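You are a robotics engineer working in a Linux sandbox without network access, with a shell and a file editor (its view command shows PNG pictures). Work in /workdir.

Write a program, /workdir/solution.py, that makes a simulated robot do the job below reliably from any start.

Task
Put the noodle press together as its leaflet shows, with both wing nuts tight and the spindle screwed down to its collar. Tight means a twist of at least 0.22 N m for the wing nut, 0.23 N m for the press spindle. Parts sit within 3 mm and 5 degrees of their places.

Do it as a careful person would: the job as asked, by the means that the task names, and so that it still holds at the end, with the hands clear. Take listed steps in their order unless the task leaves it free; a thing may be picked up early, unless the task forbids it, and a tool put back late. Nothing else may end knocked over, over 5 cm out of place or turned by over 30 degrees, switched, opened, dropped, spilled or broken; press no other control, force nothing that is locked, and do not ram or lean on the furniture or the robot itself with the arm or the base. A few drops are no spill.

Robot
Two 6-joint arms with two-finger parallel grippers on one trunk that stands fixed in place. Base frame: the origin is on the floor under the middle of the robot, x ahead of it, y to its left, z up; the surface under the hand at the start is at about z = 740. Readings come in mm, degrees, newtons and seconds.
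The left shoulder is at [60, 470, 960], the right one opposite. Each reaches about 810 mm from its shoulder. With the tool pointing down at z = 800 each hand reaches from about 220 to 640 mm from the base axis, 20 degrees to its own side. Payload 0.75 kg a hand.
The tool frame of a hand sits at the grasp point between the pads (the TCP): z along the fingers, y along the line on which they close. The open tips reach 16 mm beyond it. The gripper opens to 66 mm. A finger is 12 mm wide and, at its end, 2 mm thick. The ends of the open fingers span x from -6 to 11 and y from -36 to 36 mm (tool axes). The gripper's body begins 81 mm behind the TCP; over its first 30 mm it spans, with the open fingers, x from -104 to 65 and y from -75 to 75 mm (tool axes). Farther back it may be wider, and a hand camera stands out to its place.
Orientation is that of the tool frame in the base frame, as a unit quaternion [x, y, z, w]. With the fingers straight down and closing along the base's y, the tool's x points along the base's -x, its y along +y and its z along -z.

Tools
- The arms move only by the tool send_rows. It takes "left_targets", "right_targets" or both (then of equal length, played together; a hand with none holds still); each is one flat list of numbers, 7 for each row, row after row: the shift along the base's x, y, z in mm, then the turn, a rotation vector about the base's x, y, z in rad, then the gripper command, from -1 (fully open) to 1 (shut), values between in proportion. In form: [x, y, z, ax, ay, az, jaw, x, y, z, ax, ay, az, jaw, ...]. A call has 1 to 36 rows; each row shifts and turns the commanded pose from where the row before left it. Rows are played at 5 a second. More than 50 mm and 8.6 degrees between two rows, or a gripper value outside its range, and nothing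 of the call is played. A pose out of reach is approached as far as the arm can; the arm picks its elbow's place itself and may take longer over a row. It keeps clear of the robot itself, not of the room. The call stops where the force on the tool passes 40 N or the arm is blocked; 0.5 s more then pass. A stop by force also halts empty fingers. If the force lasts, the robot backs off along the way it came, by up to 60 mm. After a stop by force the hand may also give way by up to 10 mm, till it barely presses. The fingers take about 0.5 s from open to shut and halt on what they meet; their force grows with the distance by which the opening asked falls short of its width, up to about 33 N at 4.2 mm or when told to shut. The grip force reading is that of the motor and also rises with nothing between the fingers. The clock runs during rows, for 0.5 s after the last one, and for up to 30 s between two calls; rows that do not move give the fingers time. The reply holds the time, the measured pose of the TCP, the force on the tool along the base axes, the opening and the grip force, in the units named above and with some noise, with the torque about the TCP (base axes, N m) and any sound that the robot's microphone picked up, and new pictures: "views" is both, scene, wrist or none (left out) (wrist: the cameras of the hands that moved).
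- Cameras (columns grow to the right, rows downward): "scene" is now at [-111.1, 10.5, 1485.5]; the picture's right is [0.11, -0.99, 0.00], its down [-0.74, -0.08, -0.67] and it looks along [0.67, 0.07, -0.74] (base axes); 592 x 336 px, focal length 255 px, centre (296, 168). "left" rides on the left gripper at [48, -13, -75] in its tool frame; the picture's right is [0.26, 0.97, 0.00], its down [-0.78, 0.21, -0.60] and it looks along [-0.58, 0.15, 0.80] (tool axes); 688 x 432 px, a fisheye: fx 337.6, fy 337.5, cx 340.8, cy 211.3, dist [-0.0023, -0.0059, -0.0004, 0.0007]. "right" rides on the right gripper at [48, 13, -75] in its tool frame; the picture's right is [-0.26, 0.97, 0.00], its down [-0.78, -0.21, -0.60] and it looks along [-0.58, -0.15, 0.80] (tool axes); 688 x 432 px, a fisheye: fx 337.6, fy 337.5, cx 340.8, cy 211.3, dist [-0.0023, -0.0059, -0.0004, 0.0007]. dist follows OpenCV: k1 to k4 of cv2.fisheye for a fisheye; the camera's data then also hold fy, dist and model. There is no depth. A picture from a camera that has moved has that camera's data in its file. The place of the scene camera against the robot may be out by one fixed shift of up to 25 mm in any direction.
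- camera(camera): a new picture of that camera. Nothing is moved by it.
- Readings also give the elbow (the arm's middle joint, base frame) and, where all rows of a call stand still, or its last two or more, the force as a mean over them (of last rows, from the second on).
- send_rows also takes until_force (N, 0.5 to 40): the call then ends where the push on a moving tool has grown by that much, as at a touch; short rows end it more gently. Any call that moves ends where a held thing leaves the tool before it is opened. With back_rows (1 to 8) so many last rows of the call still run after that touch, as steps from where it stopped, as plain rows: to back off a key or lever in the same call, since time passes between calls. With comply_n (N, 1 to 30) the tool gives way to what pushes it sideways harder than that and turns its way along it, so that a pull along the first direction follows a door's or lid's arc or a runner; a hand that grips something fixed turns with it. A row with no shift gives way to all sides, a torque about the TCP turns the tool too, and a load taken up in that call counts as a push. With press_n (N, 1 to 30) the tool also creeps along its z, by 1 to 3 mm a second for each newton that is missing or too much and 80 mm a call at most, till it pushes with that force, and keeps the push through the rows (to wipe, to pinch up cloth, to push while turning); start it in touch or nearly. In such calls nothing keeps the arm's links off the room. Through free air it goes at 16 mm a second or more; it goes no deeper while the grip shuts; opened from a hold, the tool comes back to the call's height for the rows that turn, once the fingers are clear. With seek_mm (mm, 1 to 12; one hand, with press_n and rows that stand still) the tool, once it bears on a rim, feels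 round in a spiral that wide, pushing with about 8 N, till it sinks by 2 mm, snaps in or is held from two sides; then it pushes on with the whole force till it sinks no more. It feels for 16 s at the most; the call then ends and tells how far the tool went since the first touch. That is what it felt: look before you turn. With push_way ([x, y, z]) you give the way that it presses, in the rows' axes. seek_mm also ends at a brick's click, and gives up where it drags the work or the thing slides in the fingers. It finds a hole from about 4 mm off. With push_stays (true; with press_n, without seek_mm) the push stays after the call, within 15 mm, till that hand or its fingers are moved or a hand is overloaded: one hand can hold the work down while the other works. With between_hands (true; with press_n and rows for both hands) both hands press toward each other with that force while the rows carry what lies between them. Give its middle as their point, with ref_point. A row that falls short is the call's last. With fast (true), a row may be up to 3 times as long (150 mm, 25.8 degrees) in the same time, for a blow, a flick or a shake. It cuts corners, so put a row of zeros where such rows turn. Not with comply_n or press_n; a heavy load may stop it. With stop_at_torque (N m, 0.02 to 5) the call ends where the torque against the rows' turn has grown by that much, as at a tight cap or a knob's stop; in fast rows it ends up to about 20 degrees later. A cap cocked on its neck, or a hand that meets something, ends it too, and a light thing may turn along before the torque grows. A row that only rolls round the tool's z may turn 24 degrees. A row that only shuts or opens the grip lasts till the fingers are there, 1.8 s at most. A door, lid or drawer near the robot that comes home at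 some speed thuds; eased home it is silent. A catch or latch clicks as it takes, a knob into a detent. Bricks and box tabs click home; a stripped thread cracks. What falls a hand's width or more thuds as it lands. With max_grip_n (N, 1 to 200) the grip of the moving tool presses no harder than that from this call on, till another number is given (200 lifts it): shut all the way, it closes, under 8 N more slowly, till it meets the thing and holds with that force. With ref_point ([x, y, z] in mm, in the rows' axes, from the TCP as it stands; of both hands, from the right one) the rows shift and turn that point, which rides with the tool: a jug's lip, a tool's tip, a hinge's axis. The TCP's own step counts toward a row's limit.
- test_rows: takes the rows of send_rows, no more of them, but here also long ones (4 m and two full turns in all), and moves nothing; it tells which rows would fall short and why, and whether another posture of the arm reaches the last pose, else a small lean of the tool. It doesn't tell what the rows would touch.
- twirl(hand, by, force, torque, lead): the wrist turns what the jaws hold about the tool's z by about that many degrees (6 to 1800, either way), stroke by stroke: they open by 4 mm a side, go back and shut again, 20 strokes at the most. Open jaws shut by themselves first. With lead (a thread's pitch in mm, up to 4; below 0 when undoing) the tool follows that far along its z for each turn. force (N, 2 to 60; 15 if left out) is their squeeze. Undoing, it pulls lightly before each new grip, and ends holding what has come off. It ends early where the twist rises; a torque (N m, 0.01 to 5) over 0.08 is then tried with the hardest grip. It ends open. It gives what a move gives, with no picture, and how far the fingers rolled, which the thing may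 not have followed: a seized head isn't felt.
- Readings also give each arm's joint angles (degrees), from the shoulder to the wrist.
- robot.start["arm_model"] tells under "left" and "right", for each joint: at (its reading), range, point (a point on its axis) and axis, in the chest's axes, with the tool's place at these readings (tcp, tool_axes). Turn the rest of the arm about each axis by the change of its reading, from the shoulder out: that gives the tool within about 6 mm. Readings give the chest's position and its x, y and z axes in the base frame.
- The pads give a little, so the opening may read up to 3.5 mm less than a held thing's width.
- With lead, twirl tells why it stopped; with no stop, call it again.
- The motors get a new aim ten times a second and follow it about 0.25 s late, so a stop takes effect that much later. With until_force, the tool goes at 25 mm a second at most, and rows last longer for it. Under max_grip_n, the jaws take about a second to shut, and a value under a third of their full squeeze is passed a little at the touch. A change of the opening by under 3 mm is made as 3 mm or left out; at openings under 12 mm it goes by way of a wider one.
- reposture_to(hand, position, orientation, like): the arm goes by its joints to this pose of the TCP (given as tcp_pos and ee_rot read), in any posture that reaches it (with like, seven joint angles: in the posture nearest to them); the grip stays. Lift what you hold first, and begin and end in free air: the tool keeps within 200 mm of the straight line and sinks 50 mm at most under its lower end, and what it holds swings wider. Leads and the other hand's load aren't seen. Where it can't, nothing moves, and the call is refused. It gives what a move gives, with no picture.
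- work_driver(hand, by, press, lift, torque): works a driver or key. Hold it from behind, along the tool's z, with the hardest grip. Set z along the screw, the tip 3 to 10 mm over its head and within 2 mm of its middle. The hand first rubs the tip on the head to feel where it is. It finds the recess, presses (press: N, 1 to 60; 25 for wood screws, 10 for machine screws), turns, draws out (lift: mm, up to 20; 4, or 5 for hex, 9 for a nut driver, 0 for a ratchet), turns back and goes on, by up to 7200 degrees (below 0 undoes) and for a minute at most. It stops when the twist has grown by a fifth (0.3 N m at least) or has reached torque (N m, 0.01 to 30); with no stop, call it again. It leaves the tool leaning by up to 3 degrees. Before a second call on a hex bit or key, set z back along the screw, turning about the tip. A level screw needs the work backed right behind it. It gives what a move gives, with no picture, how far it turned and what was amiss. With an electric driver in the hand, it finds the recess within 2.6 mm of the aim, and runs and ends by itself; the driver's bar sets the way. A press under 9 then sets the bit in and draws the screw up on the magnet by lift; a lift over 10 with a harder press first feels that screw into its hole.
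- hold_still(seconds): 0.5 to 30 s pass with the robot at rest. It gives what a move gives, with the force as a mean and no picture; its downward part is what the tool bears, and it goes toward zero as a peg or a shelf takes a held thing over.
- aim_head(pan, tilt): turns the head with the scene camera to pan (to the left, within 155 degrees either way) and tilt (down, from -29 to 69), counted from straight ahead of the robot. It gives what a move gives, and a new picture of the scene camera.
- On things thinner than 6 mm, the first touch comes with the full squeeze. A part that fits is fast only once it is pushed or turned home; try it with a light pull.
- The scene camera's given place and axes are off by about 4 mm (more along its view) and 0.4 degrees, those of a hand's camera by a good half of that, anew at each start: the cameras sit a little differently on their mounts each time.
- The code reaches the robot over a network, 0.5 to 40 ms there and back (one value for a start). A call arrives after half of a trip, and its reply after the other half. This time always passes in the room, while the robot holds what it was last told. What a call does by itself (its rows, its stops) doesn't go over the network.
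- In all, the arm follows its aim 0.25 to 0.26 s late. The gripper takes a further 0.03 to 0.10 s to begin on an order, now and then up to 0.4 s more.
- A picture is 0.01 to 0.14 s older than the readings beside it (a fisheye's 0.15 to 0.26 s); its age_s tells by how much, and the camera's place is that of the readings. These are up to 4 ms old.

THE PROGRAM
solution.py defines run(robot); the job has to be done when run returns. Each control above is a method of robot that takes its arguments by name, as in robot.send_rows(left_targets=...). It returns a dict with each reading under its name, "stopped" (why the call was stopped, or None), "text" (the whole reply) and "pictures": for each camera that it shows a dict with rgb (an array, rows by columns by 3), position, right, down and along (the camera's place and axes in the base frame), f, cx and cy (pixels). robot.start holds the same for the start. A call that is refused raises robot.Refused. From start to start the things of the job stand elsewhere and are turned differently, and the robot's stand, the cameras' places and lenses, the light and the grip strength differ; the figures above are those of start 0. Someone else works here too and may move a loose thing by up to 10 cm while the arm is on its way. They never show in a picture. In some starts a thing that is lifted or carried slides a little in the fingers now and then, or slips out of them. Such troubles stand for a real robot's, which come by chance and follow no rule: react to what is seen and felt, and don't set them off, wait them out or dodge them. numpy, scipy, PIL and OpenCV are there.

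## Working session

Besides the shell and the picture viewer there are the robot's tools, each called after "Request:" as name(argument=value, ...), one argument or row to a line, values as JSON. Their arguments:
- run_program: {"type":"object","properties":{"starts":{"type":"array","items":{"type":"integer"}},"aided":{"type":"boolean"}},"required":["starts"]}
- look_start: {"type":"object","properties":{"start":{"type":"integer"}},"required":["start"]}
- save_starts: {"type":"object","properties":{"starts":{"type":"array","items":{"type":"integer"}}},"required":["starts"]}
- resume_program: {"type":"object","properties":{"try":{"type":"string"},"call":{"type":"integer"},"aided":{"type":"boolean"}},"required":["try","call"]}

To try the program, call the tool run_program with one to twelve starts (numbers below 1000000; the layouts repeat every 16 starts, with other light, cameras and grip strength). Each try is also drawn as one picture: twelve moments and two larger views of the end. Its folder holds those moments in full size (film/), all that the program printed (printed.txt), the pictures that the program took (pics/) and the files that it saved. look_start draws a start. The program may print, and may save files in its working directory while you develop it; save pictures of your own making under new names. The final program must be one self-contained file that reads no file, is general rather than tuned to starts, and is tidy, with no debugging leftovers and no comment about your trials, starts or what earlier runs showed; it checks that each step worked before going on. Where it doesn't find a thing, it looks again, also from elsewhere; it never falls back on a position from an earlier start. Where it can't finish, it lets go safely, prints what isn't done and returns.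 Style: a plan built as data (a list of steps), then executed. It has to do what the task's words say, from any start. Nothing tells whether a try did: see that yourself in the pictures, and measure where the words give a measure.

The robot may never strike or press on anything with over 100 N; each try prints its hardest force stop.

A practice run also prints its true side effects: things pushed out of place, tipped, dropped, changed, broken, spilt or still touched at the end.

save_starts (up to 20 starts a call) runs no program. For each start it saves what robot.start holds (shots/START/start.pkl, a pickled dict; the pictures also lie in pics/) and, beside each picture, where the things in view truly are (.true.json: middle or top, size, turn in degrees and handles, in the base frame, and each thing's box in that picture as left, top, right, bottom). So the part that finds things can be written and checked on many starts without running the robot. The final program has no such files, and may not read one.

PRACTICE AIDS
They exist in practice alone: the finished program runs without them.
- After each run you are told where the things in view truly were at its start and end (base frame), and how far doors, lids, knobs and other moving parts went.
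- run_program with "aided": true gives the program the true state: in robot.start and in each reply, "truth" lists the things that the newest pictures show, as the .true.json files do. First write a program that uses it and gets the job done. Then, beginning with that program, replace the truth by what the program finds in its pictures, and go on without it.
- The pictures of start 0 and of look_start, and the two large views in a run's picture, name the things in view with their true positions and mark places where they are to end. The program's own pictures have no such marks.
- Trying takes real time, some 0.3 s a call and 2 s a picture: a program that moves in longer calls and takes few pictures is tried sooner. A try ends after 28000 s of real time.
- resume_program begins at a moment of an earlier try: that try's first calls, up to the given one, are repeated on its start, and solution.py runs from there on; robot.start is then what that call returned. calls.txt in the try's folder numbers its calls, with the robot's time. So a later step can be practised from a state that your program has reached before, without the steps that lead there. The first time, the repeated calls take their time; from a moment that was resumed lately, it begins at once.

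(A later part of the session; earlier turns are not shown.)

```bash
cd /workdir && cat src/i_grasps.py && cat exp/harness.py && cat exp/full.py exp/drop.py && cat off.py ed.py
```

```text
# -------------------------------------------------------------------- grasps
PAD = np.array([3.5, 0, 8.0])  # the middle of a finger's end, in the tool frame
# A grasp, in the part's frame: the tool's pose as the fingers begin to shut (first) and once they hold; the part's width there;
# the fingers' opening before; and whether it holds the part exactly enough to fit it, or only serves to move it.
GRASP = np.dtype([("first", float, (4, 4)), ("tool", float, (4, 4)), ("cost", float), ("width", float), ("opening", float), ("fits", bool)])
STOP_OVER = 2.5  # the cost of setting a part down on the way
UPRIGHT, ON_SIDE, OVER = np.eye(3), rot(X, 90), rot(X, 180)


def spins(count):
    return np.array([pose(R=rot(Z, 360 * k / count)) for k in range(count)])


def resting(shape, R, point):
    """The pose of a shape, turned by R, whose middle is over a point and whose underside is level with it."""
    return pose(point - R @ shape.centre + Z * (R[2] @ shape.centre - (shape.corners @ R[2]).min()), R)


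def pinches(points, width, opening, leans, closing=X, approach=-Z, fits=True):
    """Grasps with the pads at one of the (x, y, z, cost) points, the tool leaning about the closing line."""
    leans = sorted({sign * lean for lean in leans for sign in (1, -1)})
    upright = np.c_[np.cross(closing, approach), closing, approach]
    tools = [(pose(point[:3], rot(closing, lean) @ upright) @ pose(-PAD), point[3] + 0.3 * (lean / 60) ** 2) for point in points for lean in leans]
    return np.array([(tool, tool, cost, width, opening, fits) for tool, cost in tools], GRASP)


class Handling:
    """How a kind of part is held and fitted.

    turns: how often it is alike in a full turn; length: given if its two ends are alike; rests: how it can lie, besides upright;
    topples: tilts from which it falls upright; sink: how much lower than the grasp the fingertips feel for what it lies on;
    entry: how far over its seat it begins to go in; falls: the least and the most that it may be let go over its seat;
    span: how far its holes are from its middle; slack: its play in its seat;
    elevations: from how high it is best seen going in, and once it is in; shows: the least share of its edges that then show.
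    """

    def __init__(self, kind, grasps, turns, entry, elevations, shows, slack, falls=(0, 0), span=0, length=0, rests=(), topples=(), sink=0):
        grasps = np.concatenate(grasps)
        self.grasps = grasps[PALM_CLOUD.clearance(grasps["tool"], [(KIT[kind], np.eye(4))]) > 4]
        self.turns, self.entry, self.elevations, self.falls, self.span, self.sink = turns, entry, elevations, falls, span, sink
        self.shows, self.rests, self.topples = shows, [UPRIGHT, *rests], list(topples)
        self.play = spread_of((slack, slack, 0.5), (0.3, 0.3, 0.3))
        self.likes = spins(turns)
        if length:
            self.likes = np.vstack([self.likes, self.likes @ about(length / 2 * Z, OVER)])


HANDLING = {kind: Handling(kind, **how) for kind, how in {
    "cradle": dict(grasps=[pinches([(x, 0, z, 0.1 * (z - 10)) for x in (-27.6, 27.6) for z in (10.5, 12.5)], 6.7, 26, range(0, 51, 5)),
                           *(pinches([(24, y, 7, abs(y) / 100) for y in (-30, 0, 30)], 14, 32, range(0, 56, 5), closing, -X, False)
                             for closing in (Z, -Z))],
                   turns=2, entry=135, elevations=(10, 30), shows=0.4, slack=0.3, falls=(0, 100), span=ROD, topples=[rot(Y, 45)], sink=2.5),
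    "die": dict(grasps=[pinches([(0, 0, 19, 0)], 58, 66, range(0, 71, 5)),
                        pinches([(x, 0, 21, 0.8) for x in (-27, 27)], 4, 20, range(0, 56, 5), fits=False),
                        pinches([(0, 0, 11, 0)], 58, 66, range(115, 181, 5), fits=False)],
                turns=24, entry=8, elevations=(22, 30), shows=0.3, slack=0.4, topples=[rot(X, 70)]),
    "barrel": dict(grasps=[pinches([(0, 0, 63, 0), (0, 0, 50, 0.1)], 48.8, 66, range(0, 91, 10))],
                   turns=24, entry=15.5, elevations=(20, 30), shows=0.38, slack=1.0, length=75, rests=[ON_SIDE]),
    "piston": dict(grasps=[pinches([(0, 0, 52, 0)], 41, 58, range(0, 91, 10)),
                           pinches([(0, 0, z, 0.3) for z in (8, 29)], 41, 58, range(60, 181, 10), fits=False),
                           pinches([(9, 0, 28.8, 1.5)], 57.5, 66, [0], Z, -X, False)],
                   turns=24, entry=75, elevations=(18, 58), shows=0.33, slack=0.6, falls=(36, 42), rests=[ON_SIDE]),
    "sleeve": dict(grasps=[pinches([(0, 0, 76, 0), (0, 0, 60, 0.2)], 21.4, 38, range(0, 91, 10))],
                   turns=24, entry=121, elevations=(10, 30), shows=0.45, slack=0.6, falls=(0, 30), length=90, rests=[ON_SIDE]),
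    "bar": dict(grasps=[pinches([(0, y, 12, (y / 50) ** 2) for y in range(-45, 46, 15)], 32, 50, range(0, 56, 5)),
                        *(pinches([(7, 0, 8, 0)], 16, 30, range(0, 56, 5), closing, -X, False) for closing in (Z, -Z))],
                turns=2, entry=31, elevations=(10, 25), shows=0.38, slack=0.3, span=ROD, topples=[rot(Y, 50)], sink=2.5),
    "nut": dict(grasps=[pinches([(0, y, 16, 0.1 * abs(y) + abs(roll) / 40) for y in (-8.5, -6, -2, 2, 6, 8.5)], 39, 52,
                                range(0, 151, 5 + abs(roll) // 5), rot(Z, roll) @ X) for roll in (-10, 0, 10)],
                turns=2, entry=8, elevations=(12, 20), shows=0.32, slack=0.3, falls=(0, 2), rests=[ON_SIDE], sink=7),
    "spindle": dict(grasps=[pinches([(0, y, 73, abs(y) / 50) for y in (-15, 0, 15)], 16, 34, range(0, 56, 5)),
                            pinches([(x, 0, 39.5, 1) for x in (-3, 3)], 20.6, 36, range(55, 131, 5), Y)],
                    turns=2, entry=29.5, elevations=(25, 20), shows=0.32, slack=0.3, falls=(0, 10), rests=[rot(Y, 91)]),
}.items()}


def handling(name):
    return HANDLING[kind_of(name)]


def rough_grasps(rig, name):
    """More ways to take a part that is hard to reach: a nut across its hub from any side, all else with the tool askew."""
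    T = rig.where(name)
    if kind_of(name) == "nut":
        hub, foot = apply(T, 7 * Z), apply(T, KIT["nut"].corners)[:, 2].min()
        points = [(*apply(inv(T), np.r_[hub[:2], foot + height]), height / 12) for height in (12, 16, 21)]
        grasps = np.concatenate([pinches(points, opening - 18, opening, range(0, 61, 6), spin[:3, 0] @ T[:3, :3], -T[2, :3], False)
                                 for spin in spins(24) for opening in (42, 58)])
        grasps["cost"] += 5 * np.abs(grasps["tool"][:, 0, 1])  # on a wing's edge it would slide out
    else:
        ways = [(tilt, roll, back) for tilt in range(-26, 27, 13) for roll in range(-44, 45, 22) for back in (0, 5) if tilt or roll]
        grasps = np.tile(handling(name).grasps, (len(ways), 1))
        for askew, (tilt, roll, back) in zip(grasps, ways):
            askew["first"] = askew["tool"] @ about(PAD, rot(X, tilt) @ rot(Z, roll)) @ pose(-back * Z)
            askew["cost"] += 1 + (abs(tilt) + abs(roll)) / 40 + back / 5
            askew["opening"] = np.minimum(askew["opening"] + abs(roll) / 3, FULL_OPENING)
        grasps = grasps.ravel()
        grasps["fits"] = False
    tips = np.vstack([cloud.groups.reshape(-1, 4)[:, :3] + 0.01 * side * Y for side, cloud in FINGER_CLOUDS.items()])
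    tips = tips[tips[:, 2] > -20]
    return grasps[[shape_of(name).distance(apply(tool, tips + np.sign(tips * Y) * opening / 2), True).min() > 2.5
                   for tool, opening in grasps[["first", "opening"]]]]


def ease(rig, hand, parts, grasps, rises, bodies, slack=np.inf):
    """What it costs to hold parts at these poses by these grasps, at each of some rises and those before it.

    The result is rises x parts x grasps. The fingers are open by the slack, or as for taking the part.
    """
    tools = (parts[:, None] @ grasps["tool"]).reshape(-1, 4, 4)
    opening = np.tile(np.minimum(grasps["opening"], grasps["width"] + slack), len(parts))
    cost, room = np.where(tools[:, 2, 2] < -0.1, 0.0, np.inf), np.full((2, len(tools)), ROOMY)
    first, costs = None, []
    for rise in rises:
        q = rig.belief.joints(hand, pose(rise * Z) @ tools)
        first = q if first is None else first
        cost = np.maximum(cost, strain(q) + np.where(np.abs(q - first).max(1) < 1.2, 0, np.inf))
        ok = np.flatnonzero(np.isfinite(cost) & (room.min(0) > 0))
        if len(ok):
            room[:, ok] = np.minimum(room[:, ok], hand_clearance(*rig.belief.links(hand, q[ok]), opening[ok], bodies))
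        costs.append(np.where(room.min(0) > 0, cost + 0.8 * np.exp(-np.maximum(room, 0) / [[2], [6]]).sum(0), np.inf))
    return np.reshape(costs, (len(rises), len(parts), len(grasps)))


class Carry:
    """A way to move a part: with this hand, taking it as if it stood at start, by this grasp, to end.

    fall is how far over its seat it is let go, or None if end is only a stop-over; retreat is how far the hand then rises.
    """

    def __init__(self, cost, name, hand, start, grasp, end, fall=None):
        self.cost, self.name, self.hand, self.start, self.grasp, self.end, self.fall = cost, name, hand, start, grasp, end, fall
        self.retreat = 30 if fall is None else max(handling(name).entry - fall, 25)


def lift_for(rig, name):
    """How far a part has to be lifted straight up to be free."""
    cloud, bodies = PART_CLOUDS[kind_of(name)], rig.bodies([name])
    rises = np.arange(25, 220, 5.0)
    room = cloud.clearance(np.array([shifted(rig.where(name), rise * Z) for rise in rises]), bodies)
    return rises[np.argmax(room > 10)]


def taking_costs(rig, name, bodies):
    """Grasps and, for each hand, what it costs to take a part by them, as if it lay in each of its like poses."""
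    how, rises = handling(name), np.linspace(max(lift_for(rig, name), 55), 0, 4)
    parts = rig.where(name) @ how.likes

    def costs_of(grasps):
        before = grasps.copy()
        before["tool"] = grasps["first"]
        costs = {hand: ease(rig, hand, parts, before, rises, bodies)[-1] + grasps["cost"] for hand in HANDS}
        for hand, missed in rig.misses:
            costs[hand] += np.exp(-np.sum(((parts[:, None] @ grasps["first"] - missed) / [0.5, 0.5, 0.5, 30]) ** 2, (2, 3)))
        return grasps, costs

    grasps, costs = costs_of(how.grasps)
    return (grasps, costs) if min(cost.min() for cost in costs.values()) < 2 else costs_of(np.r_[grasps, rough_grasps(rig, name)])


def putting_costs(rig, hand, name, grasps, bodies):
    """The heights at which a part may be let go, the ways round in which it fits, and the costs: falls x ends x grasps."""
    how = handling(name)
    ends = seat_of(rig, name) @ spins(2 if how.span else 24)
    falls = np.unique(np.linspace(*how.falls, 1 + int(np.ceil(np.ptp(how.falls) / 10))))[::-1]
    costs = ease(rig, hand, ends, grasps, np.r_[np.arange(how.entry + 20, falls[0] + 5, -25), falls], bodies, 10)[-len(falls):]
    return falls, ends, costs + (falls - falls[-1])[:, None, None] / 50 + np.where(grasps["fits"], 0, np.inf)


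def plan_carry(rig, name, later=None):
    """The best way to bring a part to its seat or, failing that, to a spot from which it can be brought there.

    If its turn only comes later, when these bodies are about, then it is always brought to such a spot.
    """
    how, bodies = handling(name), rig.keep_out + rig.bodies([name])
    grasps, taking = taking_costs(rig, name, bodies)

    def carry_by(hand, k, cost, end, fall=None):
        start = rig.where(name) @ how.likes[taking[hand][:, k].argmin()] @ grasps[k]["first"] @ inv(grasps[k]["tool"])
        return Carry(cost, name, hand, start, grasps[k], end, fall)

    plans, onward_costs = [], {}
    for hand in HANDS:
        falls, ends, putting = putting_costs(rig, hand, name, how.grasps, later or bodies)
        onward_costs[hand] = putting.min((0, 1)) + how.grasps["cost"]
        cost = taking[hand].min(0)[:len(how.grasps)] + putting + (np.inf if later else 0)
        f, e, k = np.unravel_index(cost.argmin(), cost.shape)
        plans.append(carry_by(hand, k, cost[f, e, k], ends[e], falls[f]))
    takes = {hand: cheapest(taking[hand].min(0)) for hand in HANDS}
    puts = {hand: cheapest(onward_costs[hand], 100) for hand in HANDS}
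    for rests, steady in stop_overs(rig, name):
        if min(plan.cost for plan in plans) < STOP_OVER + 1.5 or not any(map(len, takes.values())):
            break

        def there(hand, chosen, around):
            alike = (rests[:, None] @ how.likes).reshape(-1, 4, 4)
            return ease(rig, hand, alike, grasps[chosen], (50, 0), around)[-1].reshape(len(rests), len(how.likes), -1)

        onward = np.full(len(rests), 6 + angle_between(rests[0, :3, 2], Z) / 45)  # with one more stop-over
        for hand in HANDS if steady else ():
            cost = there(hand, puts[hand], later or bodies) + onward_costs[hand][puts[hand]]
            onward = np.minimum(onward, cost.min((1, 2), initial=np.inf))
        for hand in filter(lambda hand: len(takes[hand]), HANDS):
            cost = there(hand, takes[hand], bodies) + taking[hand].min(0)[takes[hand]] + onward[:, None, None] + STOP_OVER
            r, s, k = np.unravel_index(cost.argmin(), cost.shape)
            plans.append(carry_by(hand, takes[hand][k], cost[r, s, k], rests[r] @ how.likes[s]))
    plan = min(plans, key=lambda plan: plan.cost)
    if not np.isfinite(plan.cost):
        raise Setback("there is no way to take the " + name)
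    return plan


def cheapest(costs, most=24):
    order = np.argsort(costs)[:most]
    return order[np.isfinite(costs[order])]


def has_room(rig, name, poses):
    """Whether a part at these poses lies wholly on the board, clear of all else."""
    on_board = np.array([rig.inland(apply(T, shape_of(name).corners)).min() > 6 for T in poses])
    return on_board & (PART_CLOUDS[kind_of(name)].clearance(poses, rig.keep_out[1:] + rig.bodies([name, "board"])) > 8)


def stop_overs(rig, name, count=4):
    """Sets of poses in which a part can be let go on the board, in easy reach and with room around it; and whether it then stays so."""
    how, shape = handling(name), shape_of(name)
    grid = apply(rig.where("board"), [(x, y, 0) for x in range(-135, 136, 15) for y in range(-340, 341, 20)])
    grid = grid[np.any([has_room(rig, name, np.array([pose(p) @ spin for p in grid])) for spin in spins(4)[:2]], 0)]
    bodies = rig.keep_out[1:] + rig.bodies([name, "board"])
    room = np.min([body.distance(apply(inv(T), grid + lift * Z)) for body, T in bodies for lift in (5, 15)], 0)
    far = np.max([np.linalg.norm(grid - shoulder(hand), axis=1) for hand in HANDS], 0)
    score = np.minimum(room, 70) - 0.3 * np.maximum(far - 580, 0) + 0.3 * np.minimum(rig.inland(grid), 80)
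    steady = how.rests + [rig.where(name)[:3, :3]] * (kind_of(name) == "nut" and rig.belief.carrier(name) is None)
    for _ in range(count if len(grid) else 0):
        spot = grid[score.argmax()]
        score = score - 1000 * (np.linalg.norm(grid - spot, axis=1) < 80)
        for k, R in enumerate(steady + how.topples):
            poses = pose(spot) @ spins(1 if how.turns > 2 and R is UPRIGHT else 24) @ resting(shape, R, np.zeros(3))
            if has_room(rig, name, poses).any():
                yield poses[has_room(rig, name, poses)], k < len(steady)


# ---- development harness
import pickle, time, os, traceback
_print=print
def print(*a,**k):
    with open('log.txt','a') as f: _print(*a,file=f)
def say(*a): print(*a); _print(*a)
np.set_printoptions(precision=2, suppress=True, linewidth=200)
NAMES={'press base':'base','noodle press board':'board','drying stand':'stand','press spindle':'spindle','spacer sleeve':'sleeve','cradle plate':'cradle','cross bar':'bar','noodle die':'die','press barrel':'barrel','piston':'piston','wing nut':'nut'}
def truth_things(things):
    out={}; multi={'sleeve':[],'nut':[]}
    for t in things:
        n=NAMES.get(t['name'])
        if not n: continue
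        yaw=t['yaw']+90*(n in('base','board','stand','cradle','bar','spindle')); h=t['size'][2]
        T=pose(t['centre'],rot(Z,yaw)@rot(X,t['tilt']))@pose((0,0,-h/2 if n!='board' else 6))
        if t['tilt']==0 and n!='board': T[2,3]=t['foot_top_z'][0]
        if n in multi: multi[n].append(T)
        else: out[n]=(KIT[n],T)
    for n,L in multi.items():
        for side,T in zip(('left','right'),sorted(L,key=lambda T:-T[1,3])): out[n+' '+side]=(KIT[n],T)
    return out
DEV=dict(n=0,log=[])
_call=Rig.call
def call(self,name,**a):
    if time.time()-DEV.setdefault('t0',time.time())>DEV.get('limit',4500): raise TimeoutError('real time')
    r=_call(self,name,**a); DEV['n']+=1
    if r.get('truth'): DEV['truth']=r['truth']
    DEV['log'].append((DEV['n'],name,a,{k:(v if k!='pictures' else {c:{x:y for x,y in p.items() if x!='rgb'} for c,p in v.items()}) for k,v in r.items()}))
    if r['stopped'] or 'out of reach' in r['text']: print(' #%d'%DEV['n'],name,'STOPPED',r['stopped'],[l for l in r['text'].split('\n') if 'reach' in l])
    snd=[l for l in r['text'].split('\n') if 'sound' in l or 'heard' in l]
    if snd: print(' #%d'%DEV['n'],snd)
    return r
Rig.call=call
def overlay(rig,view,tag=''):
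    im=cv2.resize(np.clip(view.rgb,0,255).astype('uint8')[...,::-1],None,fx=2,fy=2,interpolation=cv2.INTER_CUBIC)
    e=Edges(view,rig.bodies())
    if len(e):
        off,q=e.match(1.5)
        for p,o,qq in zip(e.uv,off,q): cv2.circle(im,tuple(int(x) for x in np.rint((p+0.5)*2-0.5)),1,(0,255,0) if qq*np.exp(-o*o/2)>0.3 else (255,0,255),-1)
    cv2.imwrite('ov%03d%s.jpg'%(DEV['n'],tag),im if view.owner=='scene' else im[::-1,::-1],[1,88])
def fs(f): return 'none' if f is None else '%.2f/%.0f z%.1f'%(f.share,f.support,np.linalg.norm(f.z))
def ps(T,ref=None):
    if ref is not None: T=inv(ref)@T
    return '%s %s'%(T[:3,3].round(1),np.degrees(rotvec(T)).round(1))
def truth_of(rig,name):
    return [(t['centre'],t['yaw'],t['tilt']) for t in DEV.get('truth',[]) if NAMES.get(t['name'])==kind_of(name)]
_search=Fit.search
def search(self,*a,**k):
    f=_search(self,*a,**k); DEV['fit']=fs(f); return f
Fit.search=search
_see=Rig.see
def see(self,view,name):
    r=_see(self,view,name); view.__dict__.setdefault('tried',{})[name]=DEV['fit']; return r
Rig.see=see
_look=Rig.look
def look(self,camera,*names):
    v=_look(self,camera,*names); DEV['n']+=camera=='scene'; keep(self,v); s=' #%d look %s'%(DEV['n'],camera)
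    for n,f in v.tried.items():
        s+=' | %s %s%s'%(n,f,'' if v.found[n] else ' NO')
        if n not in('base','board'): s+=' '+near_truth(self,n)
    print(s); overlay(self,v); return v
Rig.look=look
def world(rig):
    """shift from belief world to true world"""
    b=[t for t in DEV.get('truth',[]) if t['name']=='noodle press board']
    if b: DEV['board']=np.array(b[0]['centre'],float)+6*Z
    return pose(DEV['board'])@inv(rig.where('board')) if 'board' in DEV else np.eye(4)
def near_truth(rig,n):
    if n not in rig.belief.anchors: return 'lost'
    T=world(rig)@rig.where(n); c=apply(T,shape_of(n).centre); L=sorted(truth_of(rig,n),key=lambda t:np.linalg.norm(c-t[0]))
    return 'at%s t%.0f'%(c.round().astype(int),angle_between(T[:3,2],Z))+(' err%s y%.0f t%.0f'%((c-L[0][0]).round(1),L[0][1],L[0][2]) if L else '')
_settle=Rig.settle
def settle(self,hand,goal,within=1.2,tries=5,back=Z):
    errs=[]
    for _ in range(tries+1):
        d=difference(goal,self.tool(hand)); errs.append('%.1f|%.0f'%(np.linalg.norm(d[:3]-(d[:3]@back)*back),-d[:3]@back))
        if _==tries: ok=False; break
        ok=_settle(self,hand,goal,within,1,back)
        if ok: break
    print('    settle',' '.join(errs)); return ok
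Rig.settle=settle
def checkpoint(rig,tag,**extra):
    st={k:v for k,v in rig.__dict__.items() if k not in('robot','reply','keep_out','arms','belief')}
    pickle.dump(dict(st=st,arms={h:a.__dict__ for h,a in rig.arms.items()} if 0 else {h:{k:v for k,v in a.__dict__.items() if k!='lens'} for h,a in rig.arms.items()},lens={h:a.lens.__dict__ for h,a in rig.arms.items()},belief=rig.belief.__dict__,n=DEV['n'],board=DEV.get('board'),extra=extra),open('cp_%s.pkl'%tag,'wb'))
    print('CHECKPOINT',tag,'call',DEV['n'],'clock',rig.reply['clock'])
def restore(robot,path):
    c=pickle.load(open('/workdir/runs/'+path,'rb')); now=robot.start; robot.start=pickle.load(open('/workdir/shots/0/start.pkl','rb')); rig=Rig(robot); robot.start=rig.reply=now; rig.__dict__.update(c['st'])
    for h,d in c['arms'].items(): rig.arms[h].__dict__.update(d); rig.arms[h].lens.__dict__.update(c['lens'][h])
    for h,a in rig.arms.items():
        q=read_joints(h,robot.start)
        if np.abs(q-a.q).max()>0.02: a.q=a.aim=q; say('RESYNCED',h)
    rig.belief.__dict__.update(c['belief']); DEV['n']=c['n']; rig.keep_out=keep_out_zones(rig)
    if c.get('board') is not None: DEV['board']=c['board']
    return rig,c['extra']
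def tell(p):
    G=p.grasp['tool']; a,b=p.start@G,p.end@G; pt=apply(G,PAD)
    return '%s %s %.1f%s pt%s w%.0f take %.0f/%.0f put %.0f/%.0f'%(p.name,p.hand[0],p.cost,' fall%.0f'%p.fall if p.fall is not None else ' VIA%s'%p.end[:3,3].round().astype(int),pt.round().astype(int),p.grasp['width'],angle_between(a[:3,2],-Z),yaw_of(-a[:3,2]),angle_between(b[:3,2],-Z),yaw_of(-b[:3,2]))
def trace(cls,name,after):
    f=getattr(cls,name) if cls else globals()[name]
    def g(*a,**k):
        t=time.process_time(); r=f(*a,**k); t=time.process_time()-t; print('   ',name,after(r,*a,**k),'(%.0fs)'%t if t>3 else ''); return r
    setattr(cls,name,g) if cls else globals().__setitem__(name,g)
trace(Fitting,'enter',lambda r,s,feeling:'%s feel=%s off %s'%(r,feeling,ps(s.offset())))
trace(Fitting,'lower',lambda r,s:ps(s.offset()))
trace(Fitting,'line_up',lambda r,s:'%s doubt %.2f'%(ps(s.offset()),s.doubt()[0]))
trace(Rig,'gauge',lambda r,s,v:fs(r))
trace(None,'plan_carry',lambda r,*a:'PLAN '+tell(r))
trace(None,'take',lambda r,rig,p:'width %.1f grip off %s'%(rig.arms[p.hand].width,ps(rig.grip(p.hand)@p.grasp['tool'])))
trace(None,'hunt',lambda r,v,n,*a,**k:n+' '+' '.join('%.0f/%.2f%s'%(merit(f),f.share,f.pose[:3,3].round().astype(int)) for f in r[:1]+r[-1:]))
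trace(None,'lay',lambda r,rig,n,T:n+' '+near_truth(rig,n)+' dz%.1f'%(rig.where(n)[2,3]-T[2,3]))
trace(None,'examine',lambda r,rig,n,p:'%s %s'%(n,r))
trace(None,'seen_in_seat',lambda r,rig,n:'%s %s %s'%(n,r and ps(rig.where(n),seat_of(rig,n)),near_truth(rig,n)))
trace(None,'easiest',lambda r,rig,n,b:'%s %.1f'%(n,r))
def wstate(W):
    rig,h=W.rig,W.hand; arm=W.arm
    return 'roll %.1f tq %.2f w%.0f tool %s F%s'%(np.degrees(arm.q[5]),W.twist(),arm.width,(rig.tool(h)[:3,3]-W.tool(np.degrees(arm.q[5]))[:3,3]).round(1),np.round(rig.reply[h+'_contact_force']))
trace(Wrench,'approach',lambda r,W:'%s tilt %.0f %s'%(W.hand,angle_between(W.lean[:,2],-Z),wstate(W)))
trace(Wrench,'engage',lambda r,W:'%s %s'%(r,wstate(W)))
_roll=Wrench.roll
def roll(W,to,step,**o):
    r=_roll(W,to,step,**o)
    if o or step<3: print('      roll',r,wstate(W))
    return r
Wrench.roll=roll
SHOTS=[]
def keep(rig,view):
    raw=dict(view.raw,rgb=cv2.imencode('.png',np.asarray(view.raw['rgb']))[1]) if 0 else {k:v for k,v in view.raw.items() if k!='rgb'}
    SHOTS.append(dict(n=DEV['n'],owner=view.owner,picture=raw,pose=view.pose,truth=DEV.get('truth'),world=world(rig),arms={h:(rig.belief.links(h,a.q),a.width) for h,a in rig.arms.items()},things={n:rig.where(n) for n in rig.belief.anchors}))
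_vinit=View.__init__
def vinit(self,picture): _vinit(self,picture); self.raw=picture
View.__init__=vinit
def tr(rig):
    h=[h for h in HANDS if rig.arms[h].held]
    return '%s F%s'%(ps(rig.where(rig.arms[h[0]].held),rig.where('base')),np.round(rig.reply[h[0]+'_contact_force'])) if h else ''
_lower=Fitting.lower
def lower(self):
    g,s=Rig.glide,Rig.stir
    def glide(r,h,goal,*a,**k):
        z=(inv(r.where('base'))@goal@r.grip(h))[2,3]; x=g(r,h,goal,*a,**k); print('      glide to %.0f'%z,tr(r)); return x
    def stir(r,h,*a,**k):
        s(r,h,*a,**k); print('      stir',a,tr(r))
    Rig.glide,Rig.stir=glide,stir
    try: return _lower(self)
    finally: Rig.glide,Rig.stir=g,s
Fitting.lower=lower
def steps(rig,first=0,last=len(PLAN),skip=()):
    line=[]
    for k in range(first,last):
        if k in skip: continue
        task,action,*a=PLAN[k]; action=globals()[action.__name__] if action.__name__ in globals() else action
        c0,t0=rig.reply['clock'],time.time(); DEV['fails']=0
        def act(rig,*a):
            try: action(rig,*a)
            except Setback as e: DEV['fails']+=1; say(' [%d #%d %s]'%(k,DEV['n'],e)); raise
        print('=== STEP',k,task); ok=perform(rig,task,act,*a)
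        line.append('%d:%.0f'%(k,rig.reply['clock']-c0)); print('=== END',k,ok,'%.0f s sim %.0f real'%(rig.reply['clock']-c0,time.time()-t0))
        pickle.dump(SHOTS,open('shots.pkl','wb'))
        if not ok: say('FAILED at step',k); break
        checkpoint(rig,'%02d'%(k+1))
    say('sim s by step',' '.join(line)); perform(rig,'clear',stand_clear)
def run(robot):
    t=time.time()
    try: main(robot)
    except Exception: print(traceback.format_exc()); say(traceback.format_exc()[-350:])
    pickle.dump(SHOTS,open('shots.pkl','wb')); pickle.dump(DEV['log'],open('log.pkl','wb')); import resource; say('real %.0f s, cpu %.0f, calls %d, %d MB'%(time.time()-t,time.process_time(),DEV['n'],resource.getrusage(0).ru_maxrss/1000))
def main(robot): steps(Rig(robot))
TRIES=4
_play=Rig.play
def play(self,hand,path,still=1,touching=False,**o):
    arm=self.arms[hand]
    if DEV.get('drop') and arm.held and len(path)>6:
        DEV['drop']=False; DEV['dropped'].add(arm.held); k=int(DEV['rng'].integers(2,len(path)-1)); name=arm.held; path=list(path)
        rows=arm.rows(path[:k]); arm.opening=min(arm.width+16,66); rest=path[k:k+3]; rows+=arm.rows(rest+[rest[-1]]*4)
        arm.held=None; self.send(hand,rows); arm.held=name
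        print('    DROP',name,k,len(path),self.middle(name).round()); self.lose(name); raise Lost('dropped')
    return _play(self,hand,path,still,touching,**o)
Rig.play=play
_hover=Fitting.hover
def hover(self):
    DEV['drop']=self.name not in DEV['dropped']
    try: _hover(self)
    finally: DEV['drop']=False
Fitting.hover=hover
screw=fit
NEEDS={4:[3],5:[4],6:[5],7:[3],8:[3],9:[7,8],10:[9],11:[9],12:[9]}
def drops(rig,first=0,dropped=()):
    DEV['dropped']=set(dropped); DEV['rng']=np.random.default_rng(int(time.time()*1000)%100000); bad=set()
    for k in range(first,13):
        if any(j in bad for j in NEEDS.get(k,[])): bad.add(k); continue
        task,action,*a=PLAN[k]; action=fit if k>=10 else globals()[action.__name__]; c0=rig.reply['clock']
        def act(rig,*a):
            try: action(rig,*a)
            except Setback as e:
                (print if str(e)=='dropped' else say)(' [%d #%d %s]'%(k,DEV['n'],e))
                if str(e)=='dropped': checkpoint(rig,'d%02d'%k)
                raise
        print('=== STEP',k,task); ok=perform(rig,task,act,*a); print('=== END',k,ok,'%.0f s'%(rig.reply['clock']-c0))
        pickle.dump(SHOTS,open('shots.pkl','wb'))
        if ok: checkpoint(rig,'%02d'%(k+1))
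        else: say('FAILED',k); bad.add(k); perform(rig,'clear',stand_clear)
    perform(rig,'clear',stand_clear)
def main(robot): drops(Rig(robot))
"""offline helper: load src + harness, restore a checkpoint without a robot"""
import glob,pickle,os
G=globals()
exec(''.join(open(f).read() for f in sorted(glob.glob('/workdir/src/*.py')))+open('/workdir/exp/harness.py').read(),G)
print=_print
class Fake:
    Refused=RuntimeError
    def __init__(s): s.start=pickle.load(open('/workdir/shots/0/start.pkl','rb'))
def load(path):
    c=pickle.load(open('/workdir/runs/'+path,'rb')); rig=Rig(Fake()); rig.__dict__.update(c['st'])
    for h,d in c['arms'].items(): rig.arms[h].__dict__.update(d); rig.arms[h].lens.__dict__.update(c['lens'][h])
    rig.belief.__dict__.update(c['belief']); rig.keep_out=keep_out_zones(rig); return rig
def sub(f,a,b):
    f='/workdir/'+(f if '/' in f else 'src/'+f+'.py')
    s=open(f).read(); assert s.count(a)==1,(f,a,s.count(a)); open(f,'w').write(s.replace(a,b))
```

```bash
cd /workdir && cat src/h_rig.py src/g_room.py
```

```text
# -------------------------------------------------------- the robot, as a rig
FULL_OPENING = 66.0
STRAIGHT_DOWN = rot(Y, 180)


class Setback(Exception):
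    """Something didn't go as planned; the step may be tried again."""


class Blocked(Setback):
    """There is no free way."""


class Lost(Setback):
    """A part isn't where it was believed to be."""


class Arm:
    """An arm's readings, and what it was last told.

    aim is where the joints would be if nothing held the hand back. They sag under the arm's weight, and friction
    leaves each of them short by its play; side (-1 to 1) is where in the play it stands. bias is what else is amiss.
    """
    PLAY = np.radians([0.29, 0.07, 0.37, 0.13, 0.06, 0.37])
    SWING = np.radians([0.7, 1.0, 0.8, 1.0, 0.8, 0.8])  # a turn that surely frees a joint
    STIFFNESS = np.array([43, 265, 227, 10, 37, 10.4])  # N m for each radian
    WEIGHT = np.array([0, 13.1, 7.3, 0, 0, 0])  # N at the wrist that the motors leave to each joint's stiffness

    def __init__(self, hand, reply):
        self.hand = hand
        self.q = self.aim = read_joints(hand, reply)
        self.side, self.bias = np.zeros(6), np.zeros(6)
        self.opening, self.width = FULL_OPENING, reply[hand + "_gripper_width"]
        self.held, self.held_width = None, 0.0
        self.lens = View(reply["pictures"][hand])
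        self.lens.pose = inv(forward(hand, self.q)) @ self.lens.pose
        self.mounts = [self.lens.pose]  # readings of the camera's pose in the tool frame
        self.asked = self.command()
        if np.linalg.norm(rotvec(self.asked[:3, :3] @ STRAIGHT_DOWN)) < 0.02:  # the rest of the lean is sag, too
            self.asked[:3, :3] = STRAIGHT_DOWN

    def sees(self, points):
        """Which points (in the tool frame) the camera has in view, past the open fingers."""
        flat, eye = points.reshape(-1, 3), self.lens.pose[:3, 3]
        free = np.isinf(self.lens.cast([(*body, 2.0) for body in hand_bodies(np.eye(4), FULL_OPENING)[1:]], unit(flat - eye))[0])
        return (free & self.lens.inside(self.lens.project(flat), 15)).reshape(points.shape[:-1])

    def give(self):
        """How far the joints sag at their aim, and how much play they have there."""
        tools = forward(self.hand, self.aim + 1e-4 * np.eye(7, 6))
        tip, wrist = (10 * (z[:6] - z[6]) for z in (tools[:, 2, 3], tools[:, 2, 3] - TOOL * tools[:, 2, 2]))
        torque = self.WEIGHT * wrist + 0.8 * (tip - wrist) + 0.5 * bool(self.held) * tip
        return torque / self.STIFFNESS, self.PLAY + np.radians([0, 1.33, 0, 0, 0, 0]) * np.abs(wrist)

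    def command(self):
        """The pose to ask for, so that the joints come to rest at their aim."""
        sag, play = self.give()
        return forward(self.hand, self.aim + self.bias + sag + play * self.side)

    def rows(self, path):
        """Rows that take the joints along a path of postures."""
        rows = []
        for q in path:
            moves = np.abs(q - self.aim) * LEVERS > 0.12
            self.side, self.aim = np.where(moves, np.sign(q - self.aim), self.side), np.where(moves, q, self.aim)
            step = difference(self.command(), self.asked)
            only_rolls = np.linalg.norm(step[:3]) < 0.1 and np.linalg.norm(np.cross(step[3:], self.asked[:3, 2])) < 3e-4
            parts = 1 + int(max(np.linalg.norm(step[:3]) / 49.5, np.degrees(np.linalg.norm(step[3:])) / (23.5 if only_rolls else 8.55)))
            step = np.r_[np.round(step[:3] / parts, 1), np.round(step[3:] / parts, 4)]  # no finer than the robot counts
            self.asked = pose(self.asked[:3, 3] + parts * step[:3], Rotation.from_rotvec(parts * step[3:]).as_matrix() @ self.asked[:3, :3])
            rows += [[*step, 1 - 2 * self.opening / FULL_OPENING]] * parts
        return rows

    def stopped(self):
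        """After a stop, rows count from the pose that keeps the tool where it is."""
        self.relax()
        self.asked = forward(self.hand, self.q + 0.76 * self.give()[0])

    def learn(self):
        """Puts what the joints fell short by, in free air, down to bias."""
        self.bias, self.aim = self.bias + self.aim - self.q, self.q

    def relax(self):
        """From the next row on, the arm stays where it is and pushes nowhere."""
        self.aim, self.side = self.q, np.zeros(6)


def eased(length, step):
    """Shares of a way that start and end slowly and are at most one step apart."""
    n = int(np.ceil(length / step)) + 2 * (length > 0.5 * step) + (length == 0)
    speeds = np.minimum(np.minimum(np.arange(1, n + 1), np.arange(n, 0, -1) ** 1.5), 3)
    return np.cumsum(speeds) / speeds.sum()


def between(A, B, shares):
    """Poses on the straight way from A to B."""
    d = difference(B, A)
    return np.array([pose(A[:3, 3] + s * d[:3], Rotation.from_rotvec(s * d[3:]).as_matrix() @ A[:3, :3]) for s in shares])


class Rig:
    """Moves the arms, takes pictures, and keeps what is believed about the robot and the things around it."""

    def __init__(self, robot):
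        self.robot, self.reply = robot, robot.start
        self.arms = {hand: Arm(hand, robot.start) for hand in HANDS}
        self.belief = Belief()
        self.keep_out = []  # (shape, pose) of spaces that the arms stay out of
        self.last_seen = {}  # for each part that is missing, a point near which it should be
        self.misses = []  # (hand, tool pose) of the grasps that failed

    def call(self, name, **arguments):
        self.reply = getattr(self.robot, name)(**arguments)
        for hand, arm in self.arms.items():
            q, arm.width = read_joints(hand, self.reply), self.reply[hand + "_gripper_width"]
            if np.abs(q - arm.q).max() > 1e-3:
                self.belief.moved(hand, np.linalg.norm(q - arm.q))
            arm.q = q
        return self.reply

    # Where things are.
    def tool(self, hand, x=None):
        return self.belief.tool(hand, self.arms[hand].q, x)

    def where(self, name, x=None):
        carrier = self.belief.carrier(name)
        frame = np.eye(4) if carrier is None else self.tool(carrier, x) if carrier in HANDS else self.where(carrier, x)
        return frame @ self.belief.local(name, x)

    def grip(self, hand):
        """The held part's pose in the tool frame."""
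        return self.belief.local(self.arms[hand].held)

    def bodies(self, but=()):
        return [(shape_of(name), self.where(name)) for name in self.belief.anchors if name not in but]

    def middle(self, name):
        return apply(self.where(name), shape_of(name).centre) if name in self.belief.anchors else self.last_seen[name]

    def inland(self, points):
        """How far points are inside the board's edges."""
        return np.min(KIT["board"].corners.max(0)[:2] - np.abs(apply(inv(self.where("board")), points)[:, :2]), 1)

    def lose(self, name):
        """Gives up the belief about where a part is."""
        self.last_seen[name] = self.middle(name)
        self.belief.anchors.pop(name, None)
        for arm in self.arms.values():
            if arm.held == name:
                arm.held = None

    def jolted(self, mm=0.7):
        """The press stands loose, so a push may have shifted it."""
        self.belief.loosen("base", "pose", spread_of((mm, mm, 0), (0, 0, 0.45 * mm)))

    def arm_bodies(self, hand, q=None):
        arm = self.arms[hand]
        forearm, tool = self.belief.links(hand, arm.q if q is None else q)
        upper = pose(shoulder(hand), align(Z, forearm[:3, 3] - shoulder(hand)))
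        return hand_bodies(tool, arm.width) + [(LINK, forearm), (LINK, upper)]

    def obstacles(self, hand):
        return self.keep_out + self.bodies([self.arms[hand].held]) + self.arm_bodies(other(hand))

    def clearance(self, hand, opening=None, bodies=None):
        """A function that tells the room which an arm, with what it holds, has in each of some postures."""
        arm, bodies = self.arms[hand], bodies or self.obstacles(hand)

        def room(q):
            forearms, tools = self.belief.links(hand, q)
            least = hand_clearance(forearms, tools, opening or (arm.width if arm.held else max(arm.opening, 1)), bodies).min(0)
            if arm.held:
                least = np.minimum(least, PART_CLOUDS[kind_of(arm.held)].clearance(tools @ self.grip(hand), bodies))
            return least

        return room

    # Moving.
    def send(self, hand, rows, **options):
        """True if the rows were played to their end."""
        arm = self.arms[hand]
        for part in np.array_split(rows, (len(rows) + 35) // 36):
            reply = self.call("send_rows", **{hand + "_targets": part.ravel().tolist()}, **options)
            name, done = arm.held, not (reply["stopped"] or "out of reach" in reply["text"] or "press_n" in options)
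            if not done:
                arm.stopped()
            if name and ("left the tool" in (reply["stopped"] or "") or arm.width < 0.4 * arm.held_width):
                arm.stopped()
                self.lose(name)
                raise Lost("the %s has slipped out of the fingers" % name)
            if not done:
                return False
        return True

    def play(self, hand, path, still=1, touching=False, **options):
        """Sends an arm along a path. True if it wasn't stopped. With touching, a lag is put down to contact."""
        arm = self.arms[hand]
        done = self.send(hand, arm.rows([*path] + [path[-1] if len(path) else arm.aim] * still), **options)
        if done and not touching and len(path):
            arm.learn()
        return done

    def travel(self, hand, goal, speed=40.0):
        """Takes an arm to a posture, round all that is in the way. If it can be, a load stays low and over the board."""
        arm = self.arms[hand]
        ends, room = np.array([arm.aim, goal]), self.clearance(hand)
        room_at_ends, leeway_at_ends, places = room(ends) - 0.5, leeway(ends).min(1) - 0.12, forward(hand, ends)[:, :3, 3]

        def free(q):
            away = np.linalg.norm((q[:, None] - ends) * LEVERS, axis=2)
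            needed = np.minimum((room_at_ends + 0.1 * away).min(1), ROOMY - 1)
            return (room(q) > needed) & (leeway(q).min(1) > np.minimum((leeway_at_ends + away / 500).min(1), 0))

        def safe(ceiling, q):
            points = forward(hand, q)[:, :3, 3]
            return free(q) & (points[:, 2] < ceiling) & (self.inland(points) > min(*self.inland(places) - 15, 70))

        ceilings = (places[:, 2].max() + 20, max(*places[:, 2], 1040) + 60) if arm.held else ()
        for allowed in [partial(safe, ceiling) for ceiling in ceilings] + [free]:
            way = find_way(arm.aim, goal, allowed)
            if way:
                break
        else:
            raise Blocked("no free way for the %s arm" % hand)
        path = []
        for a, b in zip(way, way[1:]):
            tools = forward(hand, np.linspace(a, b, 11))
            steps = np.array([difference(B, A) for A, B in zip(tools, tools[1:])])
            length = 10 * max(np.linalg.norm(steps[:, :3], axis=1).max(), 380 * np.linalg.norm(steps[:, 3:], axis=1).max())
            path += [a + s * (b - a) for s in eased(length, speed)]
        if not self.play(hand, path):
            raise Setback("the %s arm was stopped on its way" % hand)

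    def line(self, hand, goal, speed=15.0):
        """The path that takes the tool straight to a pose."""
        start = self.belief.tool(hand, self.arms[hand].aim)
        d = difference(goal, start)
        length = max(np.linalg.norm(d[:3]), 200 * np.linalg.norm(d[3:]))
        return self.belief.joints(hand, between(start, goal, eased(length, speed)))

    def glide(self, hand, goal, speed=15.0, **options):
        return self.play(hand, self.line(hand, goal, speed), **options)

    def settle(self, hand, goal, within=1.2, tries=5, back=Z):
        """Brings the tool to a pose in free air. Each try comes in the same way, so that friction errs alike."""
        arm, q = self.arms[hand], self.belief.joints(hand, goal)
        away = self.belief.joints(hand, shifted(goal, 12 * back)) - q
        away = np.where(away < 0, -1, 1) * np.maximum(np.abs(away), arm.SWING)
        for _ in range(tries):
            d = difference(goal, self.tool(hand))
            height = d[:3] @ back
            if np.linalg.norm(d[:3] - height * back) < within and abs(height) < 2 * within and np.linalg.norm(d[3:]) < within / 80:
                return True
            self.play(hand, [(arm.aim + q + away) / 2] + [q + share * away for share in (1, 1, 0.75, 0.5, 0.3, 0.15, 0.05, 0)])
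        return False

    def stir(self, hand, down, sideways, torque):
        """Pushes a part that is on its way in lightly down and to all sides in turn (N), and twists it to and fro (N m)."""
        arm = self.arms[hand]
        give = jacobian(hand, arm.q)[[0, 1, 2, 5]] / [[1000], [1000], [1000], [1]] / arm.STIFFNESS
        loads = [(sideways * np.cos(a), sideways * np.sin(a), -down, torque * np.sin(1.5 * a)) for a in np.arange(24) * np.pi / 6]
        self.play(hand, arm.q + np.array(loads + [(0, 0, -down, 0)]) @ give, touching=True)

    def anchor(self, hand):
        """In free air: sends the arm to the very pose that the rows are believed to count from. A stop leaves that in doubt."""
        asked = self.arms[hand].asked
        with suppress(self.robot.Refused):
            self.call("reposture_to", hand=hand, position=asked[:3, 3].tolist(), like=list(self.reply[hand + "_joint angles"]),
                      orientation=Rotation.from_matrix(asked[:3, :3]).as_quat().tolist())

    def fingers(self, hand, opening, pushing=False, force=200):
        """Opens or shuts the fingers. Unless it is to go on pushing, the arm relaxes first."""
        arm = self.arms[hand]
        if not pushing:
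            arm.relax()
        rows = arm.rows([arm.aim])
        arm.opening = float(np.clip(opening, 0, FULL_OPENING))
        self.send(hand, rows + arm.rows([arm.aim] * 2), max_grip_n=force)

    # Looking.
    def picture(self, camera, reply=None):
        """A view whose camera(x) gives its camera's pose for a state x of the belief."""
        if reply is None and camera == "scene":
            reply = self.robot.camera(camera=camera)
        elif reply is None:
            self.play(camera, [], views="wrist")
            reply = self.reply
        view, belief = View(reply["pictures"][camera]), self.belief
        view.owner, view.found, view.missing = camera, {}, {}
        if camera == "scene":
            read = view.pose
            view.camera = lambda x: read @ twist(belief.part(camera, "mount", x))
        else:
            q, mounts = self.arms[camera].q, self.arms[camera].mounts
            mounts.append(inv(forward(camera, q)) @ view.pose)
            mount = mounts[0] @ twist(np.mean([untwist(inv(mounts[0]) @ T) for T in mounts], 0))
            view.camera = lambda x: belief.tool(camera, q, x) @ mount @ twist(belief.part(camera, "mount", x))
        return self.place(view)

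    def place(self, view):
        view.pose = view.camera(self.belief.x)
        view.blockers = [(shape, T, 2.5) for hand in HANDS for shape, T in self.arm_bodies(hand)
                         if hand != view.owner or shape in FINGERS.values()]
        return view

    def gauge(self, view):
        """Corrects the place of a hand's camera by the outline of its own, empty fingers."""
        hand = view.owner

        def measure(spread):
            fit = Fit([view], hand_bodies(self.tool(hand), self.arms[hand].width)[1:], self.tool(hand), spread).search()
            return fit if fit.share > 0.5 else None

        view.blockers = []
        fit = self.belief.observe(lambda x: inv(view.camera(x)) @ self.tool(hand, x), measure)
        self.place(view)
        return fit

    def see(self, view, name):
        """Corrects the belief by what a view shows of a thing. True if it showed."""
        shape = shape_of(name)

        def frame(x):
            return self.where(name, x) @ pose(shape.centre)

        def measure(spread):
            fit = Fit([view], [(shape, self.where(name))], frame(None), spread, self.bodies([name])).search()
            view.missing[name] = fit.expected > 80 and fit.share < 0.2
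            return fit if fit.support > (25 if name in ("base", "board") else 10) and fit.share > 0.27 and fit.z @ fit.z < 25 else None

        view.found[name] = self.belief.observe(lambda x: inv(view.camera(x)) @ frame(x), measure) is not None
        self.place(view)
        return view.found[name]

    def look(self, camera, *names):
        """Takes a picture, and corrects the belief by the base and by the named things in it."""
        view = self.picture(camera)
        self.see(view, "base")
        if view.missing["base"]:
            self.refind_base(view)
        for name in names:
            self.see(view, name)
        return view

    def refind_base(self, view):
        """The base should show plainly in this view, and doesn't: looks for it farther and farther off."""
        for mm in (8, 20, 45):
            self.jolted(mm)
            if self.see(view, "base"):
                break
        raise Setback("the press has shifted")


def other(hand):
    return HANDS[1 - HANDS.index(hand)]


# ---------------------------------------------------------------- collisions
ROOMY = 15.0  # clearances are only told up to this


class Cloud:
    """Points on a moving thing, each with the margin that it should keep, sorted into small groups."""

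    def __init__(self, points, margins):
        groups = [np.c_[points, np.broadcast_to(margins, len(points))]]
        while len(groups[0]) > 24:
            groups = [half for g in groups for half in np.array_split(g[np.argsort(g[:, np.ptp(g[:, :3], axis=0).argmax()])], 2)]
        self.groups = np.array([np.resize(g, (len(groups[0]), 4)) for g in groups])
        self.centres = self.groups[..., :3].mean(1)
        self.radii = (np.linalg.norm(self.groups[..., :3] - self.centres[:, None], axis=2) + self.groups[..., 3]).max(1)
        self.centre = self.centres.mean(0)
        self.radius = (np.linalg.norm(self.centres - self.centre, axis=1) + self.radii).max()

    def clearance(self, poses, bodies):
        """For each of many poses, the least room left between the points and the (shape, pose) bodies."""
        if len(poses) > 2000:
            return np.concatenate([self.clearance(half, bodies) for half in np.array_split(poses, 2)])
        least = np.full(len(poses), ROOMY)
        middles = poses[:, :3, :3] @ self.centre + poses[:, :3, 3]
        for shape, T in bodies:
            near = np.flatnonzero((shape.distance(apply(inv(T), middles)) < self.radius + ROOMY) & (least > -ROOMY))
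            if not len(near):
                continue
            local = inv(T) @ poses[near]
            turn, shift = np.swapaxes(local[:, :3, :3], 1, 2), local[:, None, :3, 3]
            bound = shape.distance((self.centres @ turn + shift).reshape(-1, 3)).reshape(len(near), -1) - self.radii
            m, k = np.nonzero(bound < least[near, None])
            if len(m):
                points = self.groups[k, :, :3] @ turn[m] + shift[m]
                gaps = shape.distance(points.reshape(-1, 3)).reshape(len(m), -1) - self.groups[k, :, 3]
                np.minimum.at(least, near[m], gaps.min(1))
        return least


def finger_cloud(shape):
    fine, coarse = shape.surface(3.0), shape.surface(6.0)
    points = np.vstack([fine[fine[:, 2] > -12], coarse[coarse[:, 2] <= -12]])
    return Cloud(points, 1.0 + 0.05 * (16 - points[:, 2]))


FINGER_CLOUDS = {side: finger_cloud(shape) for side, shape in FINGERS.items()}
PALM_CLOUD = Cloud(PALM.surface(6.0), 2.0)
FOREARM_CLOUD = Cloud(np.linspace(0, FOREARM, 16)[:, None] * Z, 45.0)
PART_CLOUDS = {kind: Cloud(shape.surface(7.0), 2.0) for kind, shape in KIT.items() if kind not in ("board", "base", "stand")}


def hand_bodies(tool, opening):
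    return [(PALM, tool)] + [(FINGERS[side], tool @ pose(side * opening / 2 * Y)) for side in (1, -1)]


def hand_clearance(forearms, tools, opening, bodies):
    """The room that the fingers have, and the room that the rest of the arm has."""
    apart = np.zeros_like(tools)
    apart[:, :3, 3] = tools[:, :3, 1] * np.reshape(opening, (-1, 1)) / 2
    gaps = [FINGER_CLOUDS[side].clearance(tools + side * apart, bodies) for side in (1, -1)]
    return np.array([np.minimum(*gaps), np.minimum(PALM_CLOUD.clearance(tools, bodies), FOREARM_CLOUD.clearance(forearms, bodies))])


def leeway(q):
    """How far postures are from a stretched elbow, a straight or folded wrist, and the joints' limits: 0 is too near, 1 is ample."""
    degrees = np.degrees(q)
    block_inward = np.maximum(np.cos(q[..., 5]) * -1, 0)
    return np.stack([(degrees[..., 2] - 29) / 20, (degrees[..., 4] - 14) / 20, (120 - 22 * block_inward - degrees[..., 4]) / 12,
                     (np.degrees(np.minimum(q - JOINT_LOW, JOINT_HIGH - q)) / [20, 6, 20, 20, 20, 20]).min(-1) - 0.15], -1)


def strain(q):
    """How awkward postures are: 0 at ease, infinite where they mustn't be used."""
    room = leeway(q)
    return np.where(room.min(-1) < 0, np.inf, np.sum(np.maximum(1 - room, 0) ** 2, -1))


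LEVERS = np.array([500, 500, 400, 150, 200, 80.0])  # about how many mm a joint moves the hand for each radian


def stretch(a, b, step=10.0):
    """Postures on the straight way from a to b in joint space."""
    return np.linspace(a, b, 2 + int(np.linalg.norm((b - a) * LEVERS) / step))


def find_way(start, goal, free):
    """Postures to pass on the way from start to goal, or None. free(postures) tells which are allowed."""
    if free(stretch(start, goal)).all():
        return [start, goal]
    random = np.random.default_rng(0)
    trees = [[(start, None)], [(goal, None)]]

    def grow(tree, target):
        k = np.argmin(np.linalg.norm((np.array([node[0] for node in tree]) - target) * LEVERS, axis=1))
        way = stretch(tree[k][0], target)
        ok = free(way)
        last = len(way) - 1 if ok.all() else np.argmin(ok) - 2
        if last > 0:
            tree.append((way[last], k))
        return tree[-1][0] if last > 0 else None, ok.all()

    def branch(tree):
        way, k = [], len(tree) - 1
        while k is not None:
            way.append(tree[k][0])
            k = tree[k][1]
        return way

    for turn in range(400):
        raised = np.radians([0, -12, 0, 0, 0, 0])
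        target = start + random.random() * (goal - start) + raised + random.normal(size=6) * (60 + turn) / LEVERS
        reached, _ = grow(trees[turn % 2], target)
        if reached is not None and grow(trees[1 - turn % 2], reached)[1]:
            way = branch(trees[0])[::-1] + branch(trees[1])[1:]
            short = [way[0]]
            while len(way) > 1:
                k = next(k for k in range(len(way) - 1, 0, -1) if k == 1 or free(stretch(way[0], way[k])).all())
                way = way[k:]
                short.append(way[0])
            return short
    return None
```

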